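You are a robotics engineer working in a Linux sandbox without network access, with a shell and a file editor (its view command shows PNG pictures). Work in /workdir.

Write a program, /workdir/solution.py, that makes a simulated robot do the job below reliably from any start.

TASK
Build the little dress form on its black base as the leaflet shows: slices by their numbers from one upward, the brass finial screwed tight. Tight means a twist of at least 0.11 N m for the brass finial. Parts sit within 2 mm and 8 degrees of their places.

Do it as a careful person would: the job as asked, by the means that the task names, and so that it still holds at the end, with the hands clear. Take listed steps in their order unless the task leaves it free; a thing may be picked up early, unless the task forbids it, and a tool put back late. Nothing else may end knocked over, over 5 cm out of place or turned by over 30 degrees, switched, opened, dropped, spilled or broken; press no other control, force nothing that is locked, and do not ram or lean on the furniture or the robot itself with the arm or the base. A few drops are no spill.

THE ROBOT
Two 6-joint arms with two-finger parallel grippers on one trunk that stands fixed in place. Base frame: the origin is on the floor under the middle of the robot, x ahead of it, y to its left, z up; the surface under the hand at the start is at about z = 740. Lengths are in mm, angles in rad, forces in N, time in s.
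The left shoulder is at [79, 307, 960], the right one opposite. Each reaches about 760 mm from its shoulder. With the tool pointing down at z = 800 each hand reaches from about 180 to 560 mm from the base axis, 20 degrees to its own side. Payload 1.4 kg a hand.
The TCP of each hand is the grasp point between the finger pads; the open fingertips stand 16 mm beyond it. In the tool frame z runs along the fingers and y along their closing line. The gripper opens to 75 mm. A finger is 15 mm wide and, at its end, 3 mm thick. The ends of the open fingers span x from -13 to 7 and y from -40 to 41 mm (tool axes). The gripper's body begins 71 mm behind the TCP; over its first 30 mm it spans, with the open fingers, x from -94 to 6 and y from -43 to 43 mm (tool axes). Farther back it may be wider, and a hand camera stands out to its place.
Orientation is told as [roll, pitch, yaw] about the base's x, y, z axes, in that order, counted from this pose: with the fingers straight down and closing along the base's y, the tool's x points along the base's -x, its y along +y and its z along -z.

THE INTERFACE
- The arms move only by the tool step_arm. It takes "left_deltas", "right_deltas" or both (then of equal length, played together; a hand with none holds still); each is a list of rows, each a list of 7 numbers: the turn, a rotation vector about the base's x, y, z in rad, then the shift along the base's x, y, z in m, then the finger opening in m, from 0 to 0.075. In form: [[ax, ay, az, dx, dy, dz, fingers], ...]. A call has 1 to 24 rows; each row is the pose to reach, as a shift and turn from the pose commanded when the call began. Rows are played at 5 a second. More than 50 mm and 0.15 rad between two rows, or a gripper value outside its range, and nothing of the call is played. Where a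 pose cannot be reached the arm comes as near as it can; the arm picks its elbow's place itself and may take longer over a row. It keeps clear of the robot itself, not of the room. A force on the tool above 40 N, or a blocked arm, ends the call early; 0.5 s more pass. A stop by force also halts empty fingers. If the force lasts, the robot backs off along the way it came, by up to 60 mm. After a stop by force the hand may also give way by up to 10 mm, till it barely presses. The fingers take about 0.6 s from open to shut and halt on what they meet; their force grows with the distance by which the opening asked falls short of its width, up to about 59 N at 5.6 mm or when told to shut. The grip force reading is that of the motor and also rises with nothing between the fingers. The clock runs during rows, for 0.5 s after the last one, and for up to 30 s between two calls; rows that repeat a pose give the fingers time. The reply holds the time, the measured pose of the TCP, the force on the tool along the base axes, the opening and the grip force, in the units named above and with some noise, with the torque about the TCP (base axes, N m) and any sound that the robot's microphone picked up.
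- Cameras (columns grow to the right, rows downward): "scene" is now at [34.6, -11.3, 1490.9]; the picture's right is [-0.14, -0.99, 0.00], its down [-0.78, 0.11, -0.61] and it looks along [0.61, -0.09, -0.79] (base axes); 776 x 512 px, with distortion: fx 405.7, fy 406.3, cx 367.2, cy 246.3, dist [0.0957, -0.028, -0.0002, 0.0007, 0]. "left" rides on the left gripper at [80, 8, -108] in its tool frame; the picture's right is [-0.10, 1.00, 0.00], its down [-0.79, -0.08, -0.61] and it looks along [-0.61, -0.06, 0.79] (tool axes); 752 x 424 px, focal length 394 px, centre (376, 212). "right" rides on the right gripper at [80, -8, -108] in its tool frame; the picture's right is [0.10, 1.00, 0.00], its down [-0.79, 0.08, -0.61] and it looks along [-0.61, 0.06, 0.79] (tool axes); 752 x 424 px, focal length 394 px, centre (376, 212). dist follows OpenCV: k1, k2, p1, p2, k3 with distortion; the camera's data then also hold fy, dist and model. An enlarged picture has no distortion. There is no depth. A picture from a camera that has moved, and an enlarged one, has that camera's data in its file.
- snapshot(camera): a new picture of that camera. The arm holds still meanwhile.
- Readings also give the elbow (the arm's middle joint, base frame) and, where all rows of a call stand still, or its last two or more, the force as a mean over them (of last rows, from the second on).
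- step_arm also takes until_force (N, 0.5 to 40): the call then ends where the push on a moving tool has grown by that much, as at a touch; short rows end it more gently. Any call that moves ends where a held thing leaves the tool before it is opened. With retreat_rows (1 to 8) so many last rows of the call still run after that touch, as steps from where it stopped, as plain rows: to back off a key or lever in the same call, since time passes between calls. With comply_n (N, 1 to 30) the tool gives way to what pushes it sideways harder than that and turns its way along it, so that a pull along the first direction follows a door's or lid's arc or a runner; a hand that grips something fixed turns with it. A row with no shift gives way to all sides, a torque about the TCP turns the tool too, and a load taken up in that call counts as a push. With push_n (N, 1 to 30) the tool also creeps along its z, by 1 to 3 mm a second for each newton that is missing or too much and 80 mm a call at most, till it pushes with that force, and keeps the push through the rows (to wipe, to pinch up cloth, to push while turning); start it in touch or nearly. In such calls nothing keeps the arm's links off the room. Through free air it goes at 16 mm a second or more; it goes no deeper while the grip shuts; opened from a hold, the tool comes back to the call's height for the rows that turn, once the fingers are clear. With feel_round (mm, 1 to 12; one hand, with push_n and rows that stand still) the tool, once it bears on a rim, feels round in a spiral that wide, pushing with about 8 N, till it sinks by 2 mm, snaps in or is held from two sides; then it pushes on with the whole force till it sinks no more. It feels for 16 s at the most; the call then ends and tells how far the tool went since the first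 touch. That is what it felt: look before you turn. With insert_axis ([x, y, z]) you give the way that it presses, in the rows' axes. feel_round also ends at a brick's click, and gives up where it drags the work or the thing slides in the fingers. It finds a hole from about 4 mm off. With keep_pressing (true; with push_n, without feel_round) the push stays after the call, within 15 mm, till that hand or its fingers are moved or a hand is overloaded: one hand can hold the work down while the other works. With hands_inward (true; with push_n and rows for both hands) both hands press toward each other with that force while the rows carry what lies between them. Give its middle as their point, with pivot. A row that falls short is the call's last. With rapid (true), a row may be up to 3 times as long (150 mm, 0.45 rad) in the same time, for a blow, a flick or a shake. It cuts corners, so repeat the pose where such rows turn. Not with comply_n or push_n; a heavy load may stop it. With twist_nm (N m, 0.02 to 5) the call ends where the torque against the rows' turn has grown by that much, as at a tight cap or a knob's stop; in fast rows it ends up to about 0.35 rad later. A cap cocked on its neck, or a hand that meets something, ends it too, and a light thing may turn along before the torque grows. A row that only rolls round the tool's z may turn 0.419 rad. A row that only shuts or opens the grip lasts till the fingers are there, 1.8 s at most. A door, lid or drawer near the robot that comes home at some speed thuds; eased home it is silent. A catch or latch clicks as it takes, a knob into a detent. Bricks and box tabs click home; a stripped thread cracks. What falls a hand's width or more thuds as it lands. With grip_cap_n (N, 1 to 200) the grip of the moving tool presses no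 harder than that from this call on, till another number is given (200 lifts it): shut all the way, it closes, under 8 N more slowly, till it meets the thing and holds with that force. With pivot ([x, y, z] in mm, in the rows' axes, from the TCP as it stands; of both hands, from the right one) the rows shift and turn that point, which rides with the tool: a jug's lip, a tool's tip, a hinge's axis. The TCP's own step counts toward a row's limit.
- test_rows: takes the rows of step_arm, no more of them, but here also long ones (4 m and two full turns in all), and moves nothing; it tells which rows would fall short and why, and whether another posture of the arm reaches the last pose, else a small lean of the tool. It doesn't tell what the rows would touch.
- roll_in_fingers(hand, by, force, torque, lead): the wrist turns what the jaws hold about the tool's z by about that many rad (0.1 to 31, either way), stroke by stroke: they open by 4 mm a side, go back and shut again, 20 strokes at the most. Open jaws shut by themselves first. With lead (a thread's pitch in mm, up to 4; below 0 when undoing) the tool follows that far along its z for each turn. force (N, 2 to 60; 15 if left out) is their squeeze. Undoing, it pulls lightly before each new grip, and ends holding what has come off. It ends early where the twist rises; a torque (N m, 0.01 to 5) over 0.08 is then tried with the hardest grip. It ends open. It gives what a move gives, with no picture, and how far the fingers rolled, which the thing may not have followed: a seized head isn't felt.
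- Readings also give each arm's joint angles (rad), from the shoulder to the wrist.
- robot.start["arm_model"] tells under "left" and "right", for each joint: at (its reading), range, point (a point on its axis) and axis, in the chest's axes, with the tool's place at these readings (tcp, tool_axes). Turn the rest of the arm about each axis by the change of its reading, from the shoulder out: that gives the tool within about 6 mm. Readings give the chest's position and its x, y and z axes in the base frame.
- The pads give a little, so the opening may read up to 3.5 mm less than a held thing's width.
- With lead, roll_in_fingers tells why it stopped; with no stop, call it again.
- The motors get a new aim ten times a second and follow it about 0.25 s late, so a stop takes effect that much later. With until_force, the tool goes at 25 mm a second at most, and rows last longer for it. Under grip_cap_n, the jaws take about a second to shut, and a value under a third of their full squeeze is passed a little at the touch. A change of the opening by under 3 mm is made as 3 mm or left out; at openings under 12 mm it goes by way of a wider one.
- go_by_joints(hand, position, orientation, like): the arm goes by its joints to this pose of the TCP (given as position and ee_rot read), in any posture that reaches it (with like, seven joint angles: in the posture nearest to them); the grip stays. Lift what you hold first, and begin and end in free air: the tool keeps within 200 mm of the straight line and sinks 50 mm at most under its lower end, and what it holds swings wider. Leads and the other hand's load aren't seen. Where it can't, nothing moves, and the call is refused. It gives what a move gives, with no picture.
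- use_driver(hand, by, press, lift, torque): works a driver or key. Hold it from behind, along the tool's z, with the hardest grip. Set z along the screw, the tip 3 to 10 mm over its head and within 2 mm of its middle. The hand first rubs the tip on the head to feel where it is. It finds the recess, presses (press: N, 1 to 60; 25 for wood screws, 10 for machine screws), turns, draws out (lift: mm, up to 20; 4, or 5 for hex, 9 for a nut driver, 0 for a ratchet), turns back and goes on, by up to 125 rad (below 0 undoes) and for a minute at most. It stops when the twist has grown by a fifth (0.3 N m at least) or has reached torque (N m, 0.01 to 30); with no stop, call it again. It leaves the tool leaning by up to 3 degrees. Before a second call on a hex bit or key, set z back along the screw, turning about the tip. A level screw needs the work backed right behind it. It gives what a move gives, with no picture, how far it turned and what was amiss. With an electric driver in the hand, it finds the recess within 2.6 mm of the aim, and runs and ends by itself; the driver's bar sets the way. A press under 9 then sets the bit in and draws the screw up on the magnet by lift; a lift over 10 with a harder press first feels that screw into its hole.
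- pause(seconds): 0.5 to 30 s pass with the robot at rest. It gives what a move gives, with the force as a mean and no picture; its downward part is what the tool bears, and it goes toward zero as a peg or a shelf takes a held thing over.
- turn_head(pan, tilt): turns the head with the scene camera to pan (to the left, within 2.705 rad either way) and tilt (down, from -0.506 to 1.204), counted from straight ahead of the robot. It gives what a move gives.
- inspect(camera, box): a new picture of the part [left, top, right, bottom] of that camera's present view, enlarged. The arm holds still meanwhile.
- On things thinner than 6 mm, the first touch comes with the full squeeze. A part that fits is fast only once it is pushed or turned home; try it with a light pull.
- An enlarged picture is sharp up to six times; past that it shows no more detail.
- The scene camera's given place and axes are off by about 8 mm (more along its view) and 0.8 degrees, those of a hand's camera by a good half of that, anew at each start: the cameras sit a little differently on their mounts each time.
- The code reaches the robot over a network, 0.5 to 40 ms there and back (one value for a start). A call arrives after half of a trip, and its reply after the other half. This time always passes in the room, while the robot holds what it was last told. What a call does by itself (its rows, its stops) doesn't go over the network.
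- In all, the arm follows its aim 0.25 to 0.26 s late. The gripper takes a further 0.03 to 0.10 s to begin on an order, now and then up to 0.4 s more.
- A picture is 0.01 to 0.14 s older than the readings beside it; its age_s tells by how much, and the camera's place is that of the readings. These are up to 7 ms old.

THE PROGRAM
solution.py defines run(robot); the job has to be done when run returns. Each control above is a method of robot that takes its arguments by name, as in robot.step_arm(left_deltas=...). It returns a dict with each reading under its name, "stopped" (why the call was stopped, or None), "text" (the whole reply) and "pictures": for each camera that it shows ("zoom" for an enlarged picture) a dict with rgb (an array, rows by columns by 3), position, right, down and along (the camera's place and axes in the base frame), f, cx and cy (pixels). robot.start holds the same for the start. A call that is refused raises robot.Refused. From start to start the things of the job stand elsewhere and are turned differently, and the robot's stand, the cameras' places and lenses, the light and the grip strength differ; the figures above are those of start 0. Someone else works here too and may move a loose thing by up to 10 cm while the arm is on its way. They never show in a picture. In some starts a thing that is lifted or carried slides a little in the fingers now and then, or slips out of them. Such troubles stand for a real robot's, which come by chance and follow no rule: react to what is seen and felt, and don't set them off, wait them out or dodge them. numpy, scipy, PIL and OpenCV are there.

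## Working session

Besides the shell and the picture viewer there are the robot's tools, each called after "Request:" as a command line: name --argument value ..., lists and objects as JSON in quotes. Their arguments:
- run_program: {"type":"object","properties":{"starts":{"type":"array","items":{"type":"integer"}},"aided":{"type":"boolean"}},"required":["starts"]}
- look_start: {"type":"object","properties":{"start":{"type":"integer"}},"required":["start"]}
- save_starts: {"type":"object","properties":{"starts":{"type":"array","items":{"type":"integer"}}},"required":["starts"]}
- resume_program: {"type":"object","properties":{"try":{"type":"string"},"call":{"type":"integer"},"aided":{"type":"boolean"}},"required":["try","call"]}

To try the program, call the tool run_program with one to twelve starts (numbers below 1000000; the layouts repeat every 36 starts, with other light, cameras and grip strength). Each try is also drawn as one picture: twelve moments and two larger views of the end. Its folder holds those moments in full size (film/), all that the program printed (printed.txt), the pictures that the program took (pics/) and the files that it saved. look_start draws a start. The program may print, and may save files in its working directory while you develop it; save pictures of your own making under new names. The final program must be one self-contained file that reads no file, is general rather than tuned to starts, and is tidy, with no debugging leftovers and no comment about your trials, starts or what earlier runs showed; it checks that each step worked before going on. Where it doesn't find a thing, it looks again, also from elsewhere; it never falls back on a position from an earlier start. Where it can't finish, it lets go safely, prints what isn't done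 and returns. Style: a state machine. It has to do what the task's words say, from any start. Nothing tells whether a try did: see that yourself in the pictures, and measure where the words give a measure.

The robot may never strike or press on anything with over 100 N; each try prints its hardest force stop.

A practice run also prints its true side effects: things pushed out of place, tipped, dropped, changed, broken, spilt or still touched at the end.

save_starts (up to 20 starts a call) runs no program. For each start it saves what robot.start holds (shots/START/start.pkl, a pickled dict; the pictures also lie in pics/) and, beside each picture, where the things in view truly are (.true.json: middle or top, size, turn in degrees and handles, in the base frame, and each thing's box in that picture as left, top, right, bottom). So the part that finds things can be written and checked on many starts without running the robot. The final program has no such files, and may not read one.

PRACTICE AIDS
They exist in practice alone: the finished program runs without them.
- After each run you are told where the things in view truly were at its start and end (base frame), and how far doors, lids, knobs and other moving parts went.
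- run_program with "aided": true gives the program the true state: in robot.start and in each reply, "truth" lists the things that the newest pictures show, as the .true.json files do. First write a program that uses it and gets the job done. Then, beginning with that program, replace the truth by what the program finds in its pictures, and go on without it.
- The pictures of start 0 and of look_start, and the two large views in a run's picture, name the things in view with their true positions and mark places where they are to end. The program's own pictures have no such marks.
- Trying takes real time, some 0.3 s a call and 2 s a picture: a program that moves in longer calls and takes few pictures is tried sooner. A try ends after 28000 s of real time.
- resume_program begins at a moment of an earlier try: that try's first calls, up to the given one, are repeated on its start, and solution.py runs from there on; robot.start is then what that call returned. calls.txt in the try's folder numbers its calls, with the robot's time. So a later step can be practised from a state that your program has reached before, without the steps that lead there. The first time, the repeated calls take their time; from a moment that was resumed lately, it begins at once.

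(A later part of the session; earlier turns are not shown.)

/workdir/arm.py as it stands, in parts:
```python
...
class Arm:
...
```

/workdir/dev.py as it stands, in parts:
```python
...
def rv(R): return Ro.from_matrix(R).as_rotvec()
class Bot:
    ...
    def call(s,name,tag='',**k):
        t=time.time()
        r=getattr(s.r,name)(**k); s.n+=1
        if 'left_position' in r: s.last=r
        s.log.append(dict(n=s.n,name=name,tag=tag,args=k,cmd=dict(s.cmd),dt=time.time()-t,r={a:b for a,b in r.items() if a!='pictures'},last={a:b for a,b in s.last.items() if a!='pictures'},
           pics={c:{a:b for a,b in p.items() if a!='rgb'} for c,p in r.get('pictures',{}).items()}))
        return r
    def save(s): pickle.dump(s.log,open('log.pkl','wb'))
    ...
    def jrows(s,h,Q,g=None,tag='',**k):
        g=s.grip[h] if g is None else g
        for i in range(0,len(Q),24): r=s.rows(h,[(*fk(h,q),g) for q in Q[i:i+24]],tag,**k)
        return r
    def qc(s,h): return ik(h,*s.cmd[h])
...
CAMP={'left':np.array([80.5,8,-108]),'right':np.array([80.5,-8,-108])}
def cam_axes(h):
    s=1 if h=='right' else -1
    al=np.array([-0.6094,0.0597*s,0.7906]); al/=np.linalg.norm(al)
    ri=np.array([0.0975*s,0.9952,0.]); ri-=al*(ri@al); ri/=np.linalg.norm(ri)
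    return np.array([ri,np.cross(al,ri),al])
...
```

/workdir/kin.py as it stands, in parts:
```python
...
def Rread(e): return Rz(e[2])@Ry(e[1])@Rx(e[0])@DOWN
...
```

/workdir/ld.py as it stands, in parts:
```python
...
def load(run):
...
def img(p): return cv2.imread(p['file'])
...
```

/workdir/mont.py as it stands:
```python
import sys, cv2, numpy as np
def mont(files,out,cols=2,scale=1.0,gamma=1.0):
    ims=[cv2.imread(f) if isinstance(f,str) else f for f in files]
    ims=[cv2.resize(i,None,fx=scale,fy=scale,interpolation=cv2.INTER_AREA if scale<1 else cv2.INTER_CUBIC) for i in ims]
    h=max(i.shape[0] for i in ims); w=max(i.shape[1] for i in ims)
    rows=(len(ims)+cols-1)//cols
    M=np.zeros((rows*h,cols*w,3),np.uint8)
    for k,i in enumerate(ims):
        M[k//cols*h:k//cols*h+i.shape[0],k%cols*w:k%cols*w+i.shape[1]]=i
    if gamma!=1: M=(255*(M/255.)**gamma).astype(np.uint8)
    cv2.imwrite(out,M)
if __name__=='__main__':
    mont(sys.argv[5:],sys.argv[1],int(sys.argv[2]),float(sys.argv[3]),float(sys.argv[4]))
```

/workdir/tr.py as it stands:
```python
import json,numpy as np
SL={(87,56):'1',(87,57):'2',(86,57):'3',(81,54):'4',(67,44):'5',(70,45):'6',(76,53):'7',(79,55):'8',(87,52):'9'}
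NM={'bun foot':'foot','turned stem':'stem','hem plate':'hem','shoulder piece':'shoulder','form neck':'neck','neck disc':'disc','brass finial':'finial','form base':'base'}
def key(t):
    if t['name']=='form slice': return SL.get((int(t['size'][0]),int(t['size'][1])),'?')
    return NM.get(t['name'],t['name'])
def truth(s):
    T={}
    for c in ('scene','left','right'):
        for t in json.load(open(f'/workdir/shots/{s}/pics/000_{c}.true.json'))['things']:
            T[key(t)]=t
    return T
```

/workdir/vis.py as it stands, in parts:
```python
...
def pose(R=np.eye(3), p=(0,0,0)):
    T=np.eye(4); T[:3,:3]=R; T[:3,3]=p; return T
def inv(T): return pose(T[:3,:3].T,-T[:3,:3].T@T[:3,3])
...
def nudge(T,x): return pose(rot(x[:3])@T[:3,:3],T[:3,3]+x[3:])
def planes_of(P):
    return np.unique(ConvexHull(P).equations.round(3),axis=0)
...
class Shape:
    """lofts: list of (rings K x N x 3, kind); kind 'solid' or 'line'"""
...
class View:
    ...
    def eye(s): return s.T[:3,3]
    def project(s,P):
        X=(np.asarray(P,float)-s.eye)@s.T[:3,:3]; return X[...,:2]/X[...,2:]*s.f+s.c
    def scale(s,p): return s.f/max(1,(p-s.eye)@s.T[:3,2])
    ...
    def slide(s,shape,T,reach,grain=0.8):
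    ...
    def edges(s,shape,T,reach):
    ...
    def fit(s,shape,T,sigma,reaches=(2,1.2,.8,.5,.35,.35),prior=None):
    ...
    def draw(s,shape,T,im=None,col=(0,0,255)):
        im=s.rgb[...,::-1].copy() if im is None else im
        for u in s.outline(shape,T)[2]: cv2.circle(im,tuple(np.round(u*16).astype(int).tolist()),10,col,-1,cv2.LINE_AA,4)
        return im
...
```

```bash
cd /workdir; cat ba.py; python3 - <<'E'
import pickle,numpy as np
np.set_printoptions(precision=2,suppress=True,linewidth=170)
P=pickle.load(open('tmp/P.pkl','rb'))
for k,v in P.items(): print(k,v)
L=pickle.load(open('runs/006_start0/log.pkl','rb'))
pt=0
for e in L[:24]:
    print(e['name'],round(e['dt'],2),round(e['last']['clock']-pt,1),end=' | '); pt=e['last']['clock']
E
python3 mont.py tmp/m1.png 2 0.8 0.7 shots/0/pics/000_left.png shots/1/pics/000_right.png shots/2/pics/000_left.png shots/3/pics/000_right.png
```

```text
from ld import *
from shp import *
import sys,os
obs=pickle.load(open('tmp/obs.pkl','rb'))
obs=[o for o in obs if o['q']>0.2]
P=dict(P0)
if os.path.exists('tmp/P.pkl'): P.update({k:v for k,v in pickle.load(open('tmp/P.pkl','rb')).items() if k in P0 and len(v)==len(P0[k]) and k not in sys.argv[2:]})
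keys=list(P); sl={};n=0
for k in keys: sl[k]=slice(n,n+len(P[k])); n+=len(P[k])
x=np.concatenate([P[k] for k in keys]).astype(float); x0=np.concatenate([P0[k] for k in keys]).astype(float)
def un(x): return {k:x[sl[k]] for k in keys}
sg=np.full(n,1.5)
for k in range(10):
    sg[sl[f'ring{k}']][3]=.2
    if k not in (6,7,8,9): sg[sl[f'ring{k}']][4]=.001
for k in range(1,10):
    if k not in (7,8,9): sg[sl[f'mid{k}']][2]=.001
sg[sl['hem']][2]=.1; sg[sl['shoulder']][9]=.2
def verts(k,x): return np.concatenate([V.reshape(-1,3) for V,_ in lofts(k,un(x))])
def logT(T,T0): return np.r_[rv(T[:3,:3]@T0[:3,:3].T),T[:3,3]-T0[:3,3]]
rng=np.random.default_rng(0)
groups=sorted({o['grp'] for o in obs}); CC={g:np.zeros(6) for g in groups}
if os.path.exists('tmp/CC.pkl'): CC.update(pickle.load(open('tmp/CC.pkl','rb')))
def view(o):
    if 'rgb' not in o: o['rgb']=img(o['c'])[...,::-1]
    return View(o['c'],o['rgb'])
for it,reach in enumerate(eval(sys.argv[1])):
    S={k:Shape(lofts(k,un(x))) for k in NAMES}
    dV={}
    for k in NAMES:
        V=verts(k,x); D=np.stack([(verts(k,x+np.eye(n)[j]*1e-3)-V)*1e3 for j in range(n)],-1); use=np.nonzero(abs(D).sum((0,1))>0)[0]; dV[k]=(use,D[...,use])
    N=n+6*len(groups)+6*len(obs); H=np.zeros((N,N)); g=np.zeros(N)
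    H[range(n),range(n)]+=1/sg**2; g[:n]+=(x0-x)/sg**2
    for gi,gr in enumerate(groups):
        j=n+6*gi+np.arange(6); w=1/np.array([.02]*3+[10]*3)**2; H[j,j]+=w; g[j]-=w*CC[gr]
    for oi,o in enumerate(obs):
        v=view(o); sh=S[o['k']]; sig=[.015]*3+[8]*3 if o['scene'] else [.05]*3+[10]*3
        if it%4==2:
            best=v.fit(sh,o['T'],sig,(.8,.5,.35),prior=o['T'])
            for r in range(5):
                T=nudge(pose(o['T0'][:3,:3] if o['k']!='finial' else o['T'][:3,:3],o['T'][:3,3]),np.r_[rng.normal(0,.01 if o['scene'] else .04,3),v.T[:3,2]*rng.normal(0,3)])
                c=v.fit(sh,v.slide(sh,T,5)[1],sig)
                if c[1]>best[1]+.02: best=c
            o['T']=best[0]
        T=o['T']; i,Pw,J,d,w,w0=v.edges(sh,T,reach)
        o['q']=(w*(abs(d)<max(.3,.75/v.scale(T[:3,3])))).sum()/max(w0.sum(),1e-9)
        c=max(reach*.4,.5/v.scale(T[:3,3])); ww=w/(1+(d/c)**2)**2/c**2/8*(o['q']>.3 or it<2)
        use,D=dV[o['k']]; Dp=D[sh.i0[i]]*(1-sh.t[i,:,None])+D[sh.i1[i]]*sh.t[i,:,None]
        Js=np.einsum('ij,ijk->ik',J@T[:3,:3],Dp); Jp=np.c_[np.cross(Pw-T[:3,3],J),J]
        jo=n+6*len(groups)+6*oi+np.arange(6); j=np.r_[use,jo]; A=np.c_[Js,Jp]
        H[np.ix_(j,j)]+=A.T*ww@A; g[j]+=A.T*ww@d
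        if o['scene'] and o['k']!='finial':
            gi=groups.index(o['grp']); cc=CC[o['grp']]; eye=v.eye
            Te=pose(rot(cc[:3])@o['T0'][:3,:3],eye+rot(cc[:3])@(o['T0'][:3,3]-eye)+cc[3:])
            r=logT(Te,T); a=Te[:3,3]-eye
            B=np.eye(6); B[3:,:3]=-np.array([[0,-a[2],a[1]],[a[2],0,-a[0]],[-a[1],a[0],0]])
            A=np.c_[-B,np.eye(6)]; j=np.r_[n+6*gi+np.arange(6),jo]; w=1/np.array([.001,.001,.006,.4,.4,.1])**2
            H[np.ix_(j,j)]+=A.T*w@A; g[j]+=A.T*w@r; o['r']=r
        else:
            w=1/np.array([.06]*3+[15]*3)**2; H[jo,jo]+=w
            if o['k']!='finial': g[jo]+=w*logT(o['T0'],T)*[1,1,1,0,0,0]
    dx=np.linalg.solve(H,g)*1.3; x+=dx[:n]
    for gi,gr in enumerate(groups): CC[gr]=CC[gr]+dx[n+6*gi:n+6*gi+6]
    for oi,o in enumerate(obs): o['T']=nudge(o['T'],dx[n+6*len(groups)+6*oi:][:6])
    print(it,reach,np.median([o['q'] for o in obs]).round(3),abs(dx[:n]).max().round(3))
P=un(x)
for k in keys: print(k,P[k].round(2))
print({k:np.median([o['q'] for o in obs if o['k']==k]).round(2).item() for k in NAMES})
print(np.std([o['r'] for o in obs if 'r' in o],0))
for o in obs: o.pop('rgb',None)
pickle.dump(P,open('tmp/P.pkl','wb')); pickle.dump(obs,open('tmp/obs.pkl','wb')); pickle.dump(CC,open('tmp/CC.pkl','wb'))
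ring0 [43.05 27.9  26.12  2.3  -0.  ]
ring1 [43.54 29.45 26.61  2.29 -0.  ]
ring2 [43.28 30.46 26.61  2.3   0.  ]
ring3 [40.45 28.32 25.8   2.29 -0.  ]
ring4 [33.38 21.71 22.42  2.3   0.  ]
ring5 [31.82 19.96 21.43  2.3  -0.  ]
ring6 [34.93 21.57 23.3   2.29  0.13]
ring7 [37.92 22.79 27.16  2.32  4.65]
ring8 [39.83 24.08 25.58  2.28  3.04]
ring9 [43.39 21.48 18.82  2.28  0.11]
mid1 [ 0.1  -0.   -0.   -0.01]
mid2 [-0.03 -0.05  0.   -0.02]
mid3 [ 0.1  -0.1   0.    0.28]
mid4 [0.52 0.51 0.   0.34]
mid5 [-0.75  0.03  0.   -0.04]
mid6 [-0.25 -0.02 -0.   -0.01]
mid7 [-0.03  0.12 -0.07 -0.22]
mid8 [-0.05 -0.09  0.23  0.14]
mid9 [ 0.77  0.71 -0.63  0.41]
bust [14.71 14.21]
H [17.96]
peg [11.51  7.02  1.27  1.58]
foot [26.86 27.05 11.03 24.5  21.5  17.5  12.   18.06]
stem [17.45 17.53 12.04 12.92 15.99 12.2  20.   12.14 27.   18.97 30.99 19.05 34.11]
hem [44.9  29.01  2.   11.66  1.5  13.76]
shoulder [43.06 20.47 41.59 18.9  31.33 16.93 16.94 15.1  18.02  2.28 17.79 15.86 14.72 14.08]
neck [15.86 14.07 18.03  2.98 32.54  2.04 34.02]
disc [15.98  8.26 15.9   8.4   3.34]
finial [10.89 13.14  8.73 15.6   9.91  1.04  3.29 17.49  6.31 20.36  6.23 23.35  2.78 26.28]
base [61.52 61.95  7.59 59.    9.   27.99 18.55]
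go_by_joints 0.71 1.1 | step_arm 1.12 2.0 | step_arm 0.56 0.9 | step_arm 0.61 1.0 | step_arm 0.58 0.9 | step_arm 0.92 0.9 | step_arm 0.71 1.3 | step_arm 0.68 1.1 | inspect 0.5 0.0 | step_arm 0.75 1.3 | inspect 0.43 0.0 | step_arm 0.7 1.3 | inspect 0.73 0.0 | step_arm 0.76 1.4 | inspect 0.41 0.0 | step_arm 2.04 3.5 | step_arm 0.59 0.9 | step_arm 0.91 1.0 | step_arm 0.58 0.9 | step_arm 0.57 0.9 | step_arm 0.56 0.9 | step_arm 2.69 4.7 | step_arm 0.89 0.9 | snapshot 1.01 0.0 | 
```

View /workdir/tmp/m1.png

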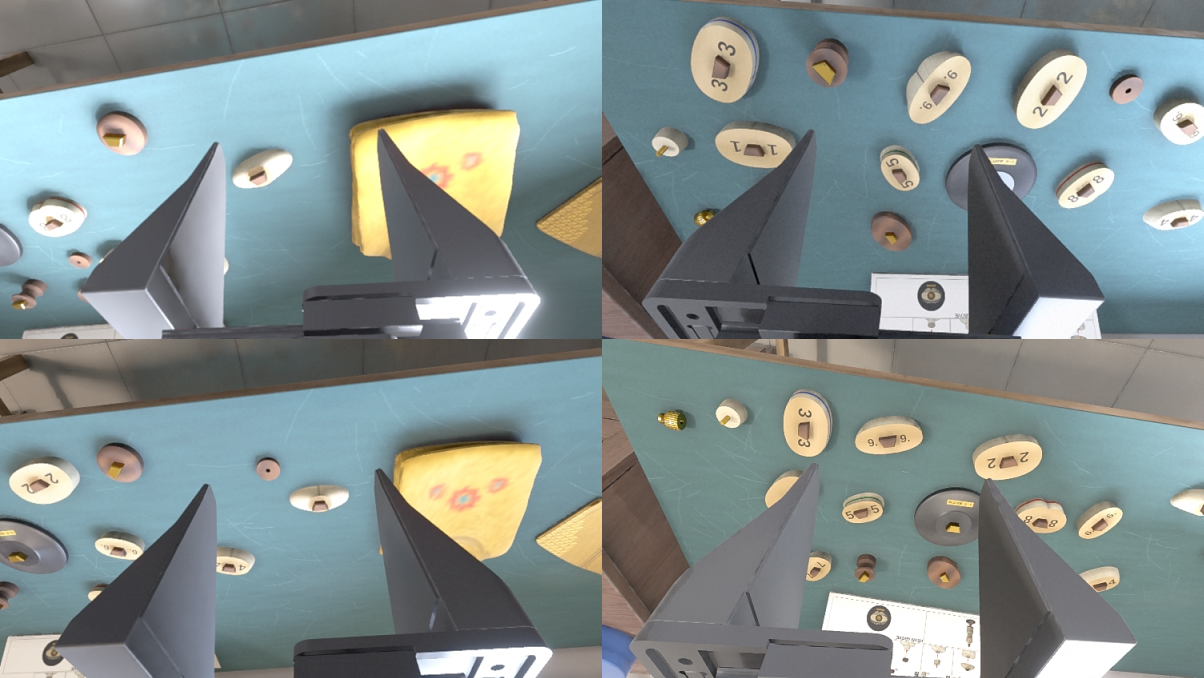

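```bash
cd /workdir; cat > tmp/a2.py <<'E'
import sys; sys.path.insert(0,'/workdir')
from ld import *
from vis import *
from scipy.optimize import least_squares
L=load('runs/006_start0')
E=[e for e in L if e['tag'].startswith('tips')]
M=pose(cam_axes('right').T,CAMP['right'])
V=[View(e['pics']['zoom'],img(e['pics']['zoom'])[...,::-1],M) for e in E]; W=[e['last']['right_opening'] for e in E]
pts={'A':[(111,74),(206,83),(282,90),(320,93)],'B':[(122,77),(218,85),(295,92),None],'D':[(40,155),(151,170),(245,175),(286,181)]}
ptsR={'A':[(537,112),(447,104),(375,97),(338,94)],'B':[(526,112),(435,103),(361,97),None],'D':[None,(507,194),(416,184),(374,181)]}
for sg,PP in((-1,pts),(1,ptsR)):
  for k,U in PP.items():
    r=least_squares(lambda x:np.concatenate([v.project(x+[0,sg*w/2,0])-np.array(u)/.8 for v,w,u in zip(V,W,U) if u]),[0,0,10.])
    print(sg,k,r.x,r.fun.round(1))
e=[e for e in L if e['tag']=='tip'][0]; c=e['pics']['zoom']; p,R=np.array(e['last']['right_position']),Rread(e['last']['right_ee_rot'])
v=View(c,img(c),inv(pose(R,p))@View(c,img(c)).T); print(v.T)
for u in [(855,62),(908,58),(1020,145),(1204,258),(857,330)]:
    u=(np.array(u)-[602,0])/.8; d=v.T[:3,:3]@np.r_[(u-v.c)/v.f,1]; print(v.eye+d*(20-v.eye[1])/d[1])
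E
python3 tmp/a2.py
```

```text
-1 A [12.905  1.749  9.615] [-1.6  0.9  2.1  0.1  2.6 -0.4 -3.1 -0.6]
-1 B [12.276  3.711 10.271] [-0.4 -0.   1.   0.3 -0.5 -0.3]
-1 D [ 12.301  -3.774 -16.464] [-2.6  5.1  4.3 -2.3  0.1  0.4 -1.8 -3.3]
1 A [12.005  6.093 11.146] [ 1.  -0.7 -0.9 -0.5 -2.8  0.4  2.7  0.7]
1 B [11.744  3.967 11.288] [ 0.3 -0.9 -0.5  0.6  0.2  0.2]
1 D [ 16.528   9.176 -21.237] [ 0.4 -2.2 -0.8  1.2  0.4  1. ]
[[  -0.996    0.074    0.06   -29.094]
 [  -0.071   -0.155   -0.985  309.286]
 [  -0.063   -0.985    0.159 -167.741]
 [   0.       0.       0.       1.   ]]
[ 0.243 20.     9.885]
[-10.886  20.      9.604]
[-32.742  20.    -12.148]
[-67.807  20.    -40.167]
[  2.99  20.   -48.89]
```

```bash
cd /workdir; cat kfit.py; python3 kfit.py 2>&1 | tail -40; python3 - <<'E'
from tr import *
for s in range(12):
    T=truth(s); b=T.get('base'); f=T.get('finial')
    print(s,b and (b['centre'],b['yaw']),f and (f['centre'],f['yaw']))
print(T['5'])
E
```

```text
from ld import *
from shp import *
from scipy.optimize import least_squares
D=pickle.load(open('tmp/D.pkl','rb'))
def grav(h,q):
    p,R,P,A=frames(h,q)
    C=[((P[1]+P[2])/2,1.3,1),((P[2]+P[3])/2,1.0,2),((P[3]+P[4])/2,.45,3),(P[4]+R[:,2]*20,.4,4),(P[4]+R[:,2]*75,.7,5)]
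    t=np.zeros(6)
    for c,m,l in C:
        for j in range(l+1): t[j]+=np.cross(c-P[j],[0,0,-9.81*m/1000])@A[j]
    return t
for s in (1,7):
  for h in ('right','left'):
    E=[d for d in D if d[0]==s and d[1]==h]
    Q=[ik(h,d[2][:3,3],d[2][:3,:3]) for d in E]; G=[grav(h,q) for q in Q]
    for name,mask in (('off',np.r_[np.ones(6),np.zeros(6),np.zeros(6),np.zeros(12)]),('off+mount',np.r_[np.ones(6),np.zeros(6),np.ones(6),np.zeros(12)]),('+flex',np.r_[np.ones(18),np.zeros(12)]),('+gain',np.r_[np.ones(24),np.zeros(6)]),('+base',np.r_[np.ones(18),np.zeros(6),np.ones(6)])):
        sg=np.r_[[.04]*6,[.003,.005,.005,.02,.02,.02],[.008]*3,[3]*3,[.02]*6,[.01]*3,[3]*3]*mask
        def res(x,pr=True):
            o=[];x=x*sg
            for d,q,g in zip(E,Q,G):
                T=pose(*fk(h,q+x[:6]+x[6:12]*g+x[18:24]*(q-[0,.5,1.6,.8,1.57,0]))[::-1])@pose(rot(x[12:15]),x[15:18])
                c=np.array([60,-300*(1 if h=='right' else -1),960]);T=pose(rot(x[24:27]),c+x[27:30]-rot(x[24:27])@c)@T
                Tp=T@inv(d[3])@d[4]
                o.append(np.r_[rv(Tp[:3,:3]@d[4][:3,:3].T)/.004,(Tp[:3,3]-d[4][:3,3])/1.])
            return np.array(o)
        r=least_squares(lambda x:np.r_[res(x).ravel(),x],np.zeros(30),loss='soft_l1')
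        e=res(r.x)*np.r_[[.004*57.3]*3,1,1,1]; x=r.x*sg
        print(s,h,len(E),name,'rms',np.sqrt((e**2).mean(0)).round(2), *([(x[:15]*1000).round(0),x[15:18].round(1)] if name=='+flex' else []))
1 right 22 off rms [0.59 0.35 0.27 2.43 3.68 3.02]
1 right 22 off+mount rms [0.42 0.3  0.28 1.37 1.4  2.11]
1 right 22 +flex rms [0.42 0.3  0.28 1.29 1.11 1.63] [ -4. -34.  41. -27.  -3.  27.  -0.   2.  -3.   9.  -8.   0.   1.  -9.   0.] [ 4.4  4.2 -3. ]
1 right 22 +gain rms [0.41 0.25 0.23 1.22 0.92 1.72]
1 right 22 +base rms [0.13 0.16 0.25 0.71 0.8  0.39]
1 left 18 off rms [0.59 0.39 0.28 3.36 3.96 1.78]
1 left 18 off+mount rms [0.41 0.23 0.2  2.06 1.37 0.96]
1 left 18 +flex rms [0.33 0.26 0.19 1.51 1.4  0.91] [ -8. -36.  30. -40. -22. -35.   0.   1.   1.   8.  23.   0.  -7.   7.   1.] [ 3.2 -0.3 -4.8]
1 left 18 +gain rms [0.33 0.25 0.22 0.91 1.18 0.83]
1 left 18 +base rms [0.23 0.16 0.2  0.83 1.11 0.59]
7 right 20 off rms [0.84 1.11 0.39 7.65 8.6  8.32]
7 right 20 off+mount rms [0.83 1.05 0.34 3.64 5.3  2.31]
7 right 20 +flex rms [0.71 0.8  0.34 2.   5.57 2.08] [ -1. -54.  54. -92. -19.  30.   0.   2.   5.  -2.   2.   0.  -7.  11.   0.] [  0.8   4.9 -18.7]
7 right 20 +gain rms [0.74 0.81 0.44 2.14 4.53 1.84]
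7 right 20 +base rms [0.64 0.87 0.34 2.6  5.52 1.02]
7 left 18 off rms [0.42 0.26 0.25 6.53 6.91 3.14]
7 left 18 off+mount rms [0.34 0.25 0.24 3.14 3.1  0.99]
7 left 18 +flex rms [0.35 0.2  0.26 2.18 3.59 0.77] [ 10.  27. -27.  43.  38.  15.  -0.  -1.  -2.  15. -11.   0.  -3.   2.   0.] [-4.9 -3.6  9.1]
7 left 18 +gain rms [0.35 0.23 0.39 1.24 2.51 0.83]
7 left 18 +base rms [0.14 0.1  0.23 0.79 0.69 0.49]
0 None ([414.0, -568.0, 750.0], 67.0)
1 None ([582.0, -391.0, 750.0], -150.0)
2 None ([562.0, -408.0, 750.0], 151.0)
3 None ([432.0, -434.0, 750.0], -3.0)
4 None ([377.0, -217.0, 750.0], -169.0)
5 None ([421.0, -506.0, 750.0], -125.0)
6 ([495.0, -140.0, 755.0], -90.0) ([351.0, -474.0, 750.0], 146.0)
7 ([395.0, -90.0, 755.0], -90.0) ([522.0, -481.0, 750.0], 165.0)
8 None ([525.0, -509.0, 750.0], -59.0)
9 None ([447.0, -599.0, 750.0], -88.0)
10 None ([572.0, -303.0, 750.0], 14.0)
11 None ([354.0, -585.0, 750.0], -115.0)
{'name': 'form slice', 'centre': [489.0, -264.0, 753.0], 'size': [67.0, 44.0, 27.0], 'yaw': 10.0, 'tilt': 0, 'foot_top_z': [740.0, 767.0], 'box': [439, 176, 478, 233]}
```

```bash
cd /workdir; cat > fba.py <<'E'
from ld import *
from vis import *
import json,os
def finger_lofts(v,w):
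    out=[]
    for s in (1,-1):
        def ring(z,x0,x1,t,i=0.):
            r=np.array([[x0,i,z],[x1,i,z],[x1,t,z],[x0,min(t,3+i),z]])+[0,w/2,0]
            return r if s>0 else (r*[1,-1,1])[::-1]
        out.append((np.array([ring(-45,v[0],v[1],v[2],v[10]),ring(v[3],v[4],v[5],v[6],v[11]),ring(16,v[7],v[8],v[9])]),'solid'))
    return out
def mk(v,w):
    L=finger_lofts(v,w); s=Shape(L); s.hulls=[planes_of(V[i:i+2].reshape(-1,3)) for V,_ in L for i in (0,1)]
    flat=abs(s.T[:,2])<.01; keep=~(flat&(s.P[:,2]<15))
    for a in ('i0','i1','t','n1','n2','sharp','loft','length','P','T'): setattr(s,a,getattr(s,a)[keep])
    return s
if __name__=='__main__':
    obs=[]
    for s in range(12):
        for h in ('left','right'):
            c=json.load(open(f'shots/{s}/pics/000_{h}.json')); c=pickle.load(open(f'shots/{s}/start.pkl','rb'))['pictures'][h]
            obs.append(dict(g=(s,h),v=View(c,c['rgb'],pose(cam_axes(h).T,CAMP[h])),w=75.))
    for e in load('runs/006_start0'):
        if e['tag'].startswith('tips'): obs.append(dict(g=(0,'right'),v=View(e['pics']['zoom'],img(e['pics']['zoom'])[...,::-1],pose(cam_axes('right').T,CAMP['right'])),w=e['last']['right_opening']))
    x0=np.array([-70,6,22,-12,-34,6,7,-5,6,2.2,0,0.]); x=x0.copy(); sg=np.array([10,2,5,5,5,1,2,2,.01,1,1,.5])
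    G=sorted({o['g'] for o in obs}); T={}
    for g in G:
        o=[o for o in obs if o['g']==g][0]; v=o['v']; sh=mk(x,o['w'])
        c=[v.fit(sh,v.slide(sh,pose(np.eye(3),v.T[:3,2]*d),14)[1],[.008]*3+[6]*3) for d in (-12,-8,-4,0,4,8,12)]
        T[g],q=max(c,key=lambda c:c[1]); print(g,round(q,2),T[g][:3,3].round(1),end=' ')
    n=len(x)
    for it,reach in enumerate([3,3,3,2,2,2,2,1.5,1.5,1,1,1,1,.7,.7,.5,.5,.5,.35,.35,.35]):
        N=n+6*len(G); H=np.zeros((N,N)); b=np.zeros(N); H[range(n),range(n)]=1/sg**2; b[:n]=(x0-x)/sg**2
        for gi,g in enumerate(G):
            j=n+6*gi+np.arange(6); w=1/np.array([.008]*3+[6]*3)**2; H[j,j]+=w; b[j]-=w*np.r_[rv(T[g][:3,:3]),T[g][:3,3]]
        for o in obs:
            sh=mk(x,o['w']); vs=lambda x:np.concatenate([V.reshape(-1,3) for V,_ in finger_lofts(x,o['w'])])
            D=np.stack([(vs(x+np.eye(n)[j]*1e-3)-vs(x))*1e3 for j in range(n)],-1); Tg=T[o['g']]; v=o['v']
            i,P,J,d,w,w0=v.edges(sh,Tg,reach); c=max(reach*.4,.5/v.scale(Tg[:3,3])); ww=w/(1+(d/c)**2)**2/c**2/8
            o['q']=(w*(abs(d)<.3)).sum()/w0.sum()
            Dp=D[sh.i0[i]]*(1-sh.t[i,:,None])+D[sh.i1[i]]*sh.t[i,:,None]
            A=np.c_[np.einsum('ij,ijk->ik',J@Tg[:3,:3],Dp),np.cross(P-Tg[:3,3],J),J]; j=np.r_[np.arange(n),n+6*G.index(o['g'])+np.arange(6)]
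            H[np.ix_(j,j)]+=A.T*ww@A; b[j]+=A.T*ww@d
        dx=np.linalg.solve(H,b); x+=dx[:n]
        for gi,g in enumerate(G): T[g]=nudge(T[g],dx[n+6*gi:][:6])
    print('\n',x.round(2),np.round([o['q'] for o in obs],2))
    A=np.array([np.r_[rv(T[g][:3,:3])*1000,T[g][:3,3]] for g in G]); print(A.mean(0),A.std(0)); print(A.round(1)[:6])
    np.save('tmp/finger.npy',x)
    mont([o['v'].draw(mk(x,o['w']),T[o['g']]) for o in obs[-4:]+obs[4:6]],'tmp/m1.png',2,.9,.8)
E
python3 fba.py
```

```text
(0, 'left') 0.4 [-2.3 -1.3  1.8] (0, 'right') 0.45 [ 6.8  3.7 -4.8] (1, 'left') 0.42 [-1.9 -0.   3.1] (1, 'right') 0.36 [-3.5 -3.7  1.7] (2, 'left') 0.47 [ 0.4 -3.6 -2.8] (2, 'right') 0.43 [ 1.  -0.3 -0.5] (3, 'left') 0.42 [0.9 1.4 0.7] (3, 'right') 0.33 [ 2.5 -1.  -2.9] (4, 'left') 0.5 [ 9.6 -0.7 -7.4] (4, 'right') 0.4 [ 3.6 -1.5  0.6] (5, 'left') 0.39 [ 7.5  5.5 -5.5] (5, 'right') 0.37 [ 5.2 -0.1 -1.3] (6, 'left') 0.44 [-0.5 -0.9  1.4] (6, 'right') 0.38 [ 1.4 -0.1 -5.6] (7, 'left') 0.41 [ 6.5  3.9 -6.2] (7, 'right') 0.39 [-3.3 -4.9  9.4] (8, 'left') 0.42 [ 8.   0.8 -7. ] (8, 'right') 0.41 [ 5.5  1.4 -5.3] (9, 'left') 0.49 [-0.5 -0.3 -2.5] (9, 'right') 0.38 [6.5 1.1 0.8] (10, 'left') 0.47 [ 7.2  2.3 -0.6] (10, 'right') 0.35 [ 2.8  2.6 -1. ] (11, 'left') 0.48 [-2.8 -2.4  3.9] (11, 'right') 0.45 [1.5 2.1 1.2] 
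 [-58.58   6.98  21.02 -11.5  -28.86   6.82   7.08  -6.37   6.     2.84   2.65   0.62] [0.85 0.81 0.77 0.81 0.87 0.79 0.82 0.76 0.89 0.81 0.82 0.67 0.88 0.72 0.74 0.7  0.88 0.77 0.91 0.77 0.74 0.7  0.82 0.79 0.94 0.89 0.83 0.29]
[-1.198 -0.062 -2.222  1.65   0.124 -0.703] [3.974 3.506 3.884 3.917 2.427 4.   ]
[[-7.5  2.8  0.4 -3.5 -1.2  3.2]
 [-6.2  2.3  0.5  6.   3.7 -4.6]
 [ 5.1 -5.5 -5.5 -2.9 -0.1  3.4]
 [-2.5  9.6  2.1 -4.5 -3.7  2.4]
 [ 1.3 -1.8 -4.9 -0.3 -3.6 -2.8]
 [ 2.6 -4.4 -0.   0.1 -0.3 -0.1]]
```

View /workdir/tmp/m1.png

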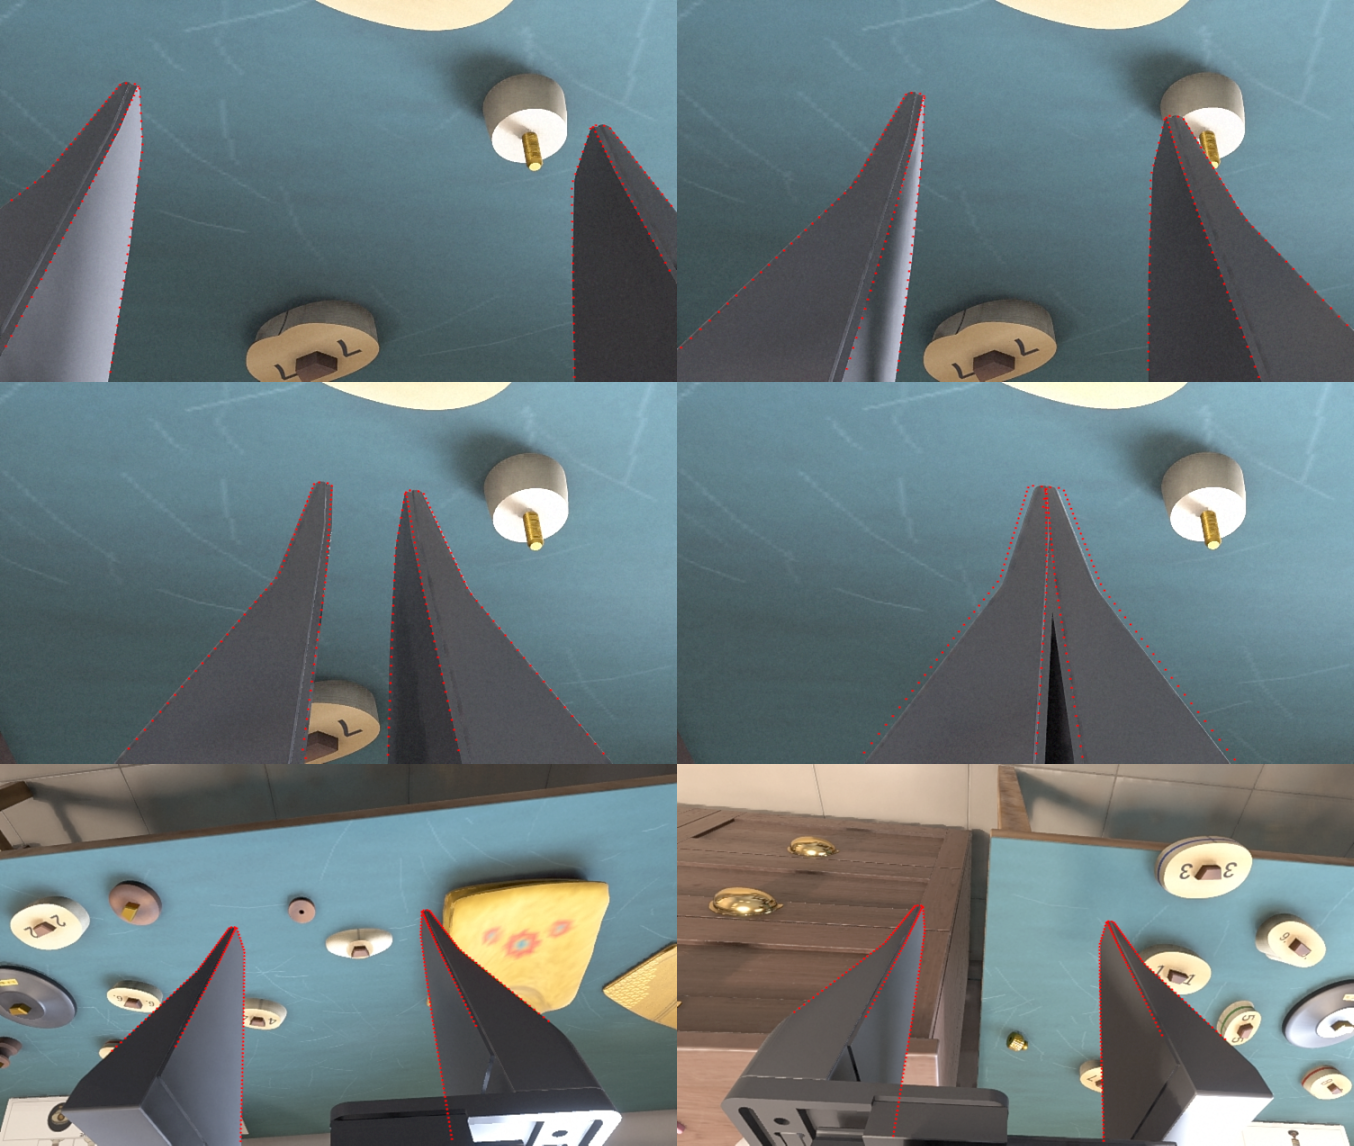

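```bash
cd /workdir
cat > solution.py <<'E'
import sys; sys.path.insert(0,'/workdir')
from arm import *
def run(robot):
    b=Bot(robot); h='right'
    b.call('go_by_joints',hand=h,position=[460,-300,880],orientation=[0,-0.6,0]); b.cmd[h]=(np.array([460,-300,880.]),Rread([0,-.6,0]))
    A=Arm(b,h); c0=b.qc(h); F=np.array([6,23,15,18,11,8])/1000
    def step(c,n):
        b.jrows(h,[c]); o=[A.q]
        for i in range(n): b.call('pause',seconds=.7); o.append(A.q)
        print('cmd',((c-c0)*1000).round(0),' q:',' | '.join(' '.join('%.1f'%x for x in (q-c0)*1000) for q in (o if n<2 else [o[0],o[1],o[2],o[-1]])))
    step(c0+F+.04,5)
    for k in (43,46,49): step(c0+F+k/1000,3)
    for k in np.linspace(1,-1,7)[1:]: step(c0+F*k+.049,1)
    for k in (46,43,40,30): step(c0-F+k/1000,3)
    step(c0+F+.035,5); step(c0-F+.03,5)
    for k in range(3):
        for d in (.02,-.01):
            b.jrows(h,[c0+d+F*a for a in (2.2,2.2,-1.9,-1.9,1.6,1.6,-1.3,-1.3,1,1,-.8,-.8,.6,.6,-.3,0)]); print('dither',d,((A.q-c0-d)*1000).round(1))
    b.save()
E
```

```text
(no output)
```

Request:
run_program --starts '[0]' --aided true

```text
start 0: the program crashed; ended at 1 s after 2 calls; force stops 0; side effects: none; picture: runs/007_start0/film.png
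truly, at the start (base frame, mm): bun foot middle [355.0, 180.0, 754.0], turned 77.0 degrees; turned stem middle [620.0, -130.0, 762.0], turned 95.0 degrees; hem plate middle [651.0, -12.0, 751.0], turned -91.0 degrees; form slice middle [466.0, -406.0, 753.0], turned -106.0 degrees; form slice middle [369.0, -82.0, 753.0], turned -100.0 degrees; form slice middle [365.0, -382.0, 753.0], turned -70.0 degrees; form slice middle [595.0, 202.0, 753.0], turned 13.0 degrees; form slice middle [478.0, -263.0, 753.0], turned -94.0 degrees; form slice middle [569.0, 67.0, 753.0], turned -72.0 degrees; form slice middle [707.0, -431.0, 753.0], turned -52.0 degrees; form slice middle [465.0, 22.0, 753.0], turned -75.0 degrees; form slice middle [366.0, -201.0, 753.0], turned -61.0 degrees; shoulder piece middle [432.0, 330.0, 753.0], turned 111.0 degrees; form neck middle [544.0, -349.0, 757.0], turned 169.0 degrees; neck disc middle [564.0, -6.0, 744.0], turned -88.0 degrees; brass finial middle [414.0, -568.0, 750.0], turned 67.0 degrees
truly, at the end (base frame, mm): bun foot middle [355.0, 180.0, 754.0], turned 77.0 degrees; turned stem middle [620.0, -130.0, 762.0], turned 95.0 degrees; hem plate middle [651.0, -12.0, 751.0], turned -91.0 degrees; form slice middle [466.0, -406.0, 753.0], turned -106.0 degrees; form slice middle [369.0, -82.0, 753.0], turned -100.0 degrees; form slice middle [365.0, -382.0, 753.0], turned -70.0 degrees; form slice middle [595.0, 202.0, 753.0], turned 13.0 degrees; form slice middle [478.0, -263.0, 753.0], turned -94.0 degrees; form slice middle [569.0, 67.0, 753.0], turned -72.0 degrees; form slice middle [707.0, -431.0, 753.0], turned -52.0 degrees; form slice middle [465.0, 22.0, 753.0], turned -75.0 degrees; form slice middle [366.0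, -201.0, 753.0], turned -61.0 degrees; shoulder piece middle [432.0, 330.0, 753.0], turned 111.0 degrees; form neck middle [544.0, -349.0, 757.0], turned 169.0 degrees; neck disc middle [564.0, -6.0, 744.0], turned -88.0 degrees; brass finial middle [414.0, -568.0, 750.0], turned 67.0 degrees
Traceback (most recent call last):
  File "solution.py", line 11, in run
    step(c0+F+.04,5)
    ~~~~^^^^^^^^^^^^
  File "solution.py", line 8, in step
    b.jrows(h,[c]); o=[A.q]
    ~~~~~~~^^^^^^^
  File "/workdir/dev.py", line 39, in jrows
    for i in range(0,len(Q),24): r=s.rows(h,[(*fk(h,q),g) for q in Q[i:i+24]],tag,**k)
                                   ~~~~~~^^^^^^^^^^^^^^^^^^^^^^^^^^^^^^^^^^^^^^^^^^^^^
  File "/workdir/dev.py", line 24, in rows
    r=s.call('step_arm',tag,**{h+'_deltas':rows},**k)
  File "/workdir/dev.py", line 13, in call
    r=getattr(s.r,name)(**k); s.n+=1
Refused: row 1 steps farther than a row can; nothing moved
```

```bash
cd /workdir; sed -i 's/b.jrows(h,\[c\]); o=/b.jmove(h,c); o=/; s/^        for d in (.02,-.01):/        for d in (.02,0.):/; s/b.jrows(h,\[c0+d+F\*a for a in (2.2,2.2,-1.9,-1.9,1.6,1.6,-1.3,-1.3,1,1,-.8,-.8,.6,.6,-.3,0)\])/A.play([c0+d+F*a*[1,-1,1,1,1,1] for a in (2.2,2.2,-1.9,-1.9,1.6,1.6,-1.3,-1.3,1,1,-.8,-.8,.6,.6,-.3,0)])/' solution.py
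```

```text
(no output)
```

Request:
run_program --starts '[0]'

```text
start 0: the program ran to its end; ended at 86 s after 65 calls; force stops 0; side effects: none; picture: runs/008_start0/film.png
truly, at the start (base frame, mm): bun foot middle [355.0, 180.0, 754.0], turned 77.0 degrees; turned stem middle [620.0, -130.0, 762.0], turned 95.0 degrees; hem plate middle [651.0, -12.0, 751.0], turned -91.0 degrees; form slice middle [466.0, -406.0, 753.0], turned -106.0 degrees; form slice middle [369.0, -82.0, 753.0], turned -100.0 degrees; form slice middle [365.0, -382.0, 753.0], turned -70.0 degrees; form slice middle [595.0, 202.0, 753.0], turned 13.0 degrees; form slice middle [478.0, -263.0, 753.0], turned -94.0 degrees; form slice middle [569.0, 67.0, 753.0], turned -72.0 degrees; form slice middle [707.0, -431.0, 753.0], turned -52.0 degrees; form slice middle [465.0, 22.0, 753.0], turned -75.0 degrees; form slice middle [366.0, -201.0, 753.0], turned -61.0 degrees; shoulder piece middle [432.0, 330.0, 753.0], turned 111.0 degrees; form neck middle [544.0, -349.0, 757.0], turned 169.0 degrees; neck disc middle [564.0, -6.0, 744.0], turned -88.0 degrees; brass finial middle [414.0, -568.0, 750.0], turned 67.0 degrees
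truly, at the end (base frame, mm): bun foot middle [355.0, 180.0, 754.0], turned 77.0 degrees; turned stem middle [620.0, -130.0, 762.0], turned 95.0 degrees; hem plate middle [651.0, -12.0, 751.0], turned -91.0 degrees; form slice middle [466.0, -406.0, 753.0], turned -106.0 degrees; form slice middle [369.0, -82.0, 753.0], turned -100.0 degrees; form slice middle [365.0, -382.0, 753.0], turned -70.0 degrees; form slice middle [595.0, 202.0, 753.0], turned 13.0 degrees; form slice middle [478.0, -263.0, 753.0], turned -94.0 degrees; form slice middle [569.0, 67.0, 753.0], turned -72.0 degrees; form slice middle [707.0, -431.0, 753.0], turned -52.0 degrees; form slice middle [465.0, 22.0, 753.0], turned -75.0 degrees; form slice middle [366.0, -201.0, 753.0], turned -61.0 degrees; shoulder piece middle [432.0, 330.0, 753.0], turned 111.0 degrees; form neck middle [544.0, -349.0, 757.0], turned 169.0 degrees; neck disc middle [564.0, -6.0, 744.0], turned -88.0 degrees; brass finial middle [414.0, -568.0, 750.0], turned 67.0 degrees
cmd [46. 63. 55. 58. 51. 48.]  q: 36.4 45.7 42.4 37.5 27.3 29.7 | 36.9 45.7 42.9 37.2 32.9 32.8 | 37.2 46.5 41.6 39.7 32.9 33.1 | 38.1 47.4 42.5 39.9 33.3 34.0
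cmd [49. 66. 58. 61. 54. 51.]  q: 39.3 46.7 44.7 37.7 35.9 43.1 | 39.5 44.8 46.7 37.6 36.5 44.1 | 39.4 46.5 44.5 41.2 36.3 44.1 | 39.6 46.0 45.6 40.5 36.0 43.4
cmd [52. 69. 61. 64. 57. 54.]  q: 43.6 48.1 49.2 40.2 43.6 45.3 | 43.3 47.9 50.4 39.1 43.5 45.0 | 43.6 48.3 50.5 39.7 43.6 45.3 | 43.6 48.2 51.1 39.1 43.6 45.3
cmd [55. 72. 64. 67. 60. 57.]  q: 44.7 52.7 50.9 42.0 44.6 48.2 | 45.0 52.5 52.1 41.0 44.7 48.5 | 45.3 53.4 50.8 43.4 44.8 48.8 | 45.6 52.5 52.9 42.2 44.9 49.1
cmd [53. 64. 59. 61. 56. 54.]  q: 45.6 51.9 53.2 42.5 44.9 49.2 | 45.5 51.8 53.9 41.8 44.0 47.2
cmd [51. 57. 54. 55. 53. 52.]  q: 45.7 51.9 53.3 42.4 44.1 47.4 | 45.7 51.9 53.3 42.4 44.1 47.4
cmd [49. 49. 49. 49. 49. 49.]  q: 45.7 51.8 52.4 43.3 44.1 47.4 | 45.7 51.9 51.8 43.8 44.1 47.4
cmd [47. 41. 44. 43. 45. 46.]  q: 44.8 50.2 53.3 41.9 41.8 46.5 | 46.0 50.5 52.5 42.6 44.3 47.7
cmd [45. 34. 39. 37. 42. 44.]  q: 44.5 49.7 52.3 42.4 42.2 47.2 | 44.2 50.2 51.3 43.0 42.0 46.9
cmd [43. 26. 34. 31. 38. 41.]  q: 43.8 49.8 51.5 41.1 41.5 45.6 | 43.8 49.8 50.1 42.5 41.5 45.6
cmd [40. 23. 31. 28. 35. 38.]  q: 42.5 50.0 48.9 43.5 41.8 46.2 | 42.5 49.6 48.8 43.0 41.8 46.2 | 43.4 49.8 47.5 44.0 41.4 45.2 | 43.5 48.2 48.8 42.3 41.5 45.2
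cmd [37. 20. 28. 25. 32. 35.]  q: 40.6 48.5 47.1 43.7 40.5 45.3 | 39.8 47.2 48.1 42.0 39.3 44.6 | 39.8 47.5 46.2 43.5 39.2 44.5 | 39.8 46.8 46.8 41.6 39.3 44.5
cmd [34. 17. 25. 22. 29. 32.]  q: 39.9 45.1 46.4 41.8 41.4 46.3 | 39.9 44.7 46.3 41.3 41.4 46.3 | 39.6 45.1 44.4 42.8 41.3 46.0 | 38.8 44.5 45.3 40.4 40.0 45.3
cmd [24.  7. 15. 12. 19. 22.]  q: 32.5 33.2 43.4 35.2 33.6 33.1 | 31.7 32.5 41.0 33.4 32.3 34.1 | 31.4 33.1 39.3 34.4 32.2 33.8 | 30.8 31.5 40.6 32.7 32.0 33.2
cmd [41. 58. 50. 53. 46. 43.]  q: 36.8 35.2 39.8 36.0 35.7 35.2 | 37.0 35.6 40.7 35.6 36.2 36.2 | 37.0 35.5 41.3 35.1 36.2 36.2 | 36.6 36.6 41.1 36.2 35.5 35.0
cmd [24.  7. 15. 12. 19. 22.]  q: 31.8 34.5 38.6 35.7 33.4 32.4 | 31.1 35.3 34.8 35.6 33.2 31.8 | 31.1 34.9 34.2 34.7 33.2 31.8 | 30.4 31.9 35.4 32.5 32.0 32.8
dither 0.02 [1.2 4.  5.6 1.8 4.7 1.8]
dither 0.0 [ 1.6  7.  -0.8  1.7  4.   3. ]
dither 0.02 [ 1.2  2.5  8.7 -2.  -2.3 -1.7]
dither 0.0 [0.5 2.5 2.3 3.2 4.3 0.4]
dither 0.02 [-0.9  4.9  8.4  1.9 -3.4 -3.4]
dither 0.0 [-1.1  7.3  1.2 -0.5  4.6  2.4]
```

```bash
cd /workdir
ls runs/006_start0/film; python3 mont.py tmp/m1.png 3 0.58 0.8 shots/{0,1,2,3,4,5,6,7,8,9,10,11}/pics/000_scene.png
```

```text
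00_0s.png
01_6s.png
02_12s.png
03_26s.png
04_32s.png
05_40s.png
06_45s.png
07_51s.png
08_57s.png
09_69s.png
10_74s.png
11_79s.png
```

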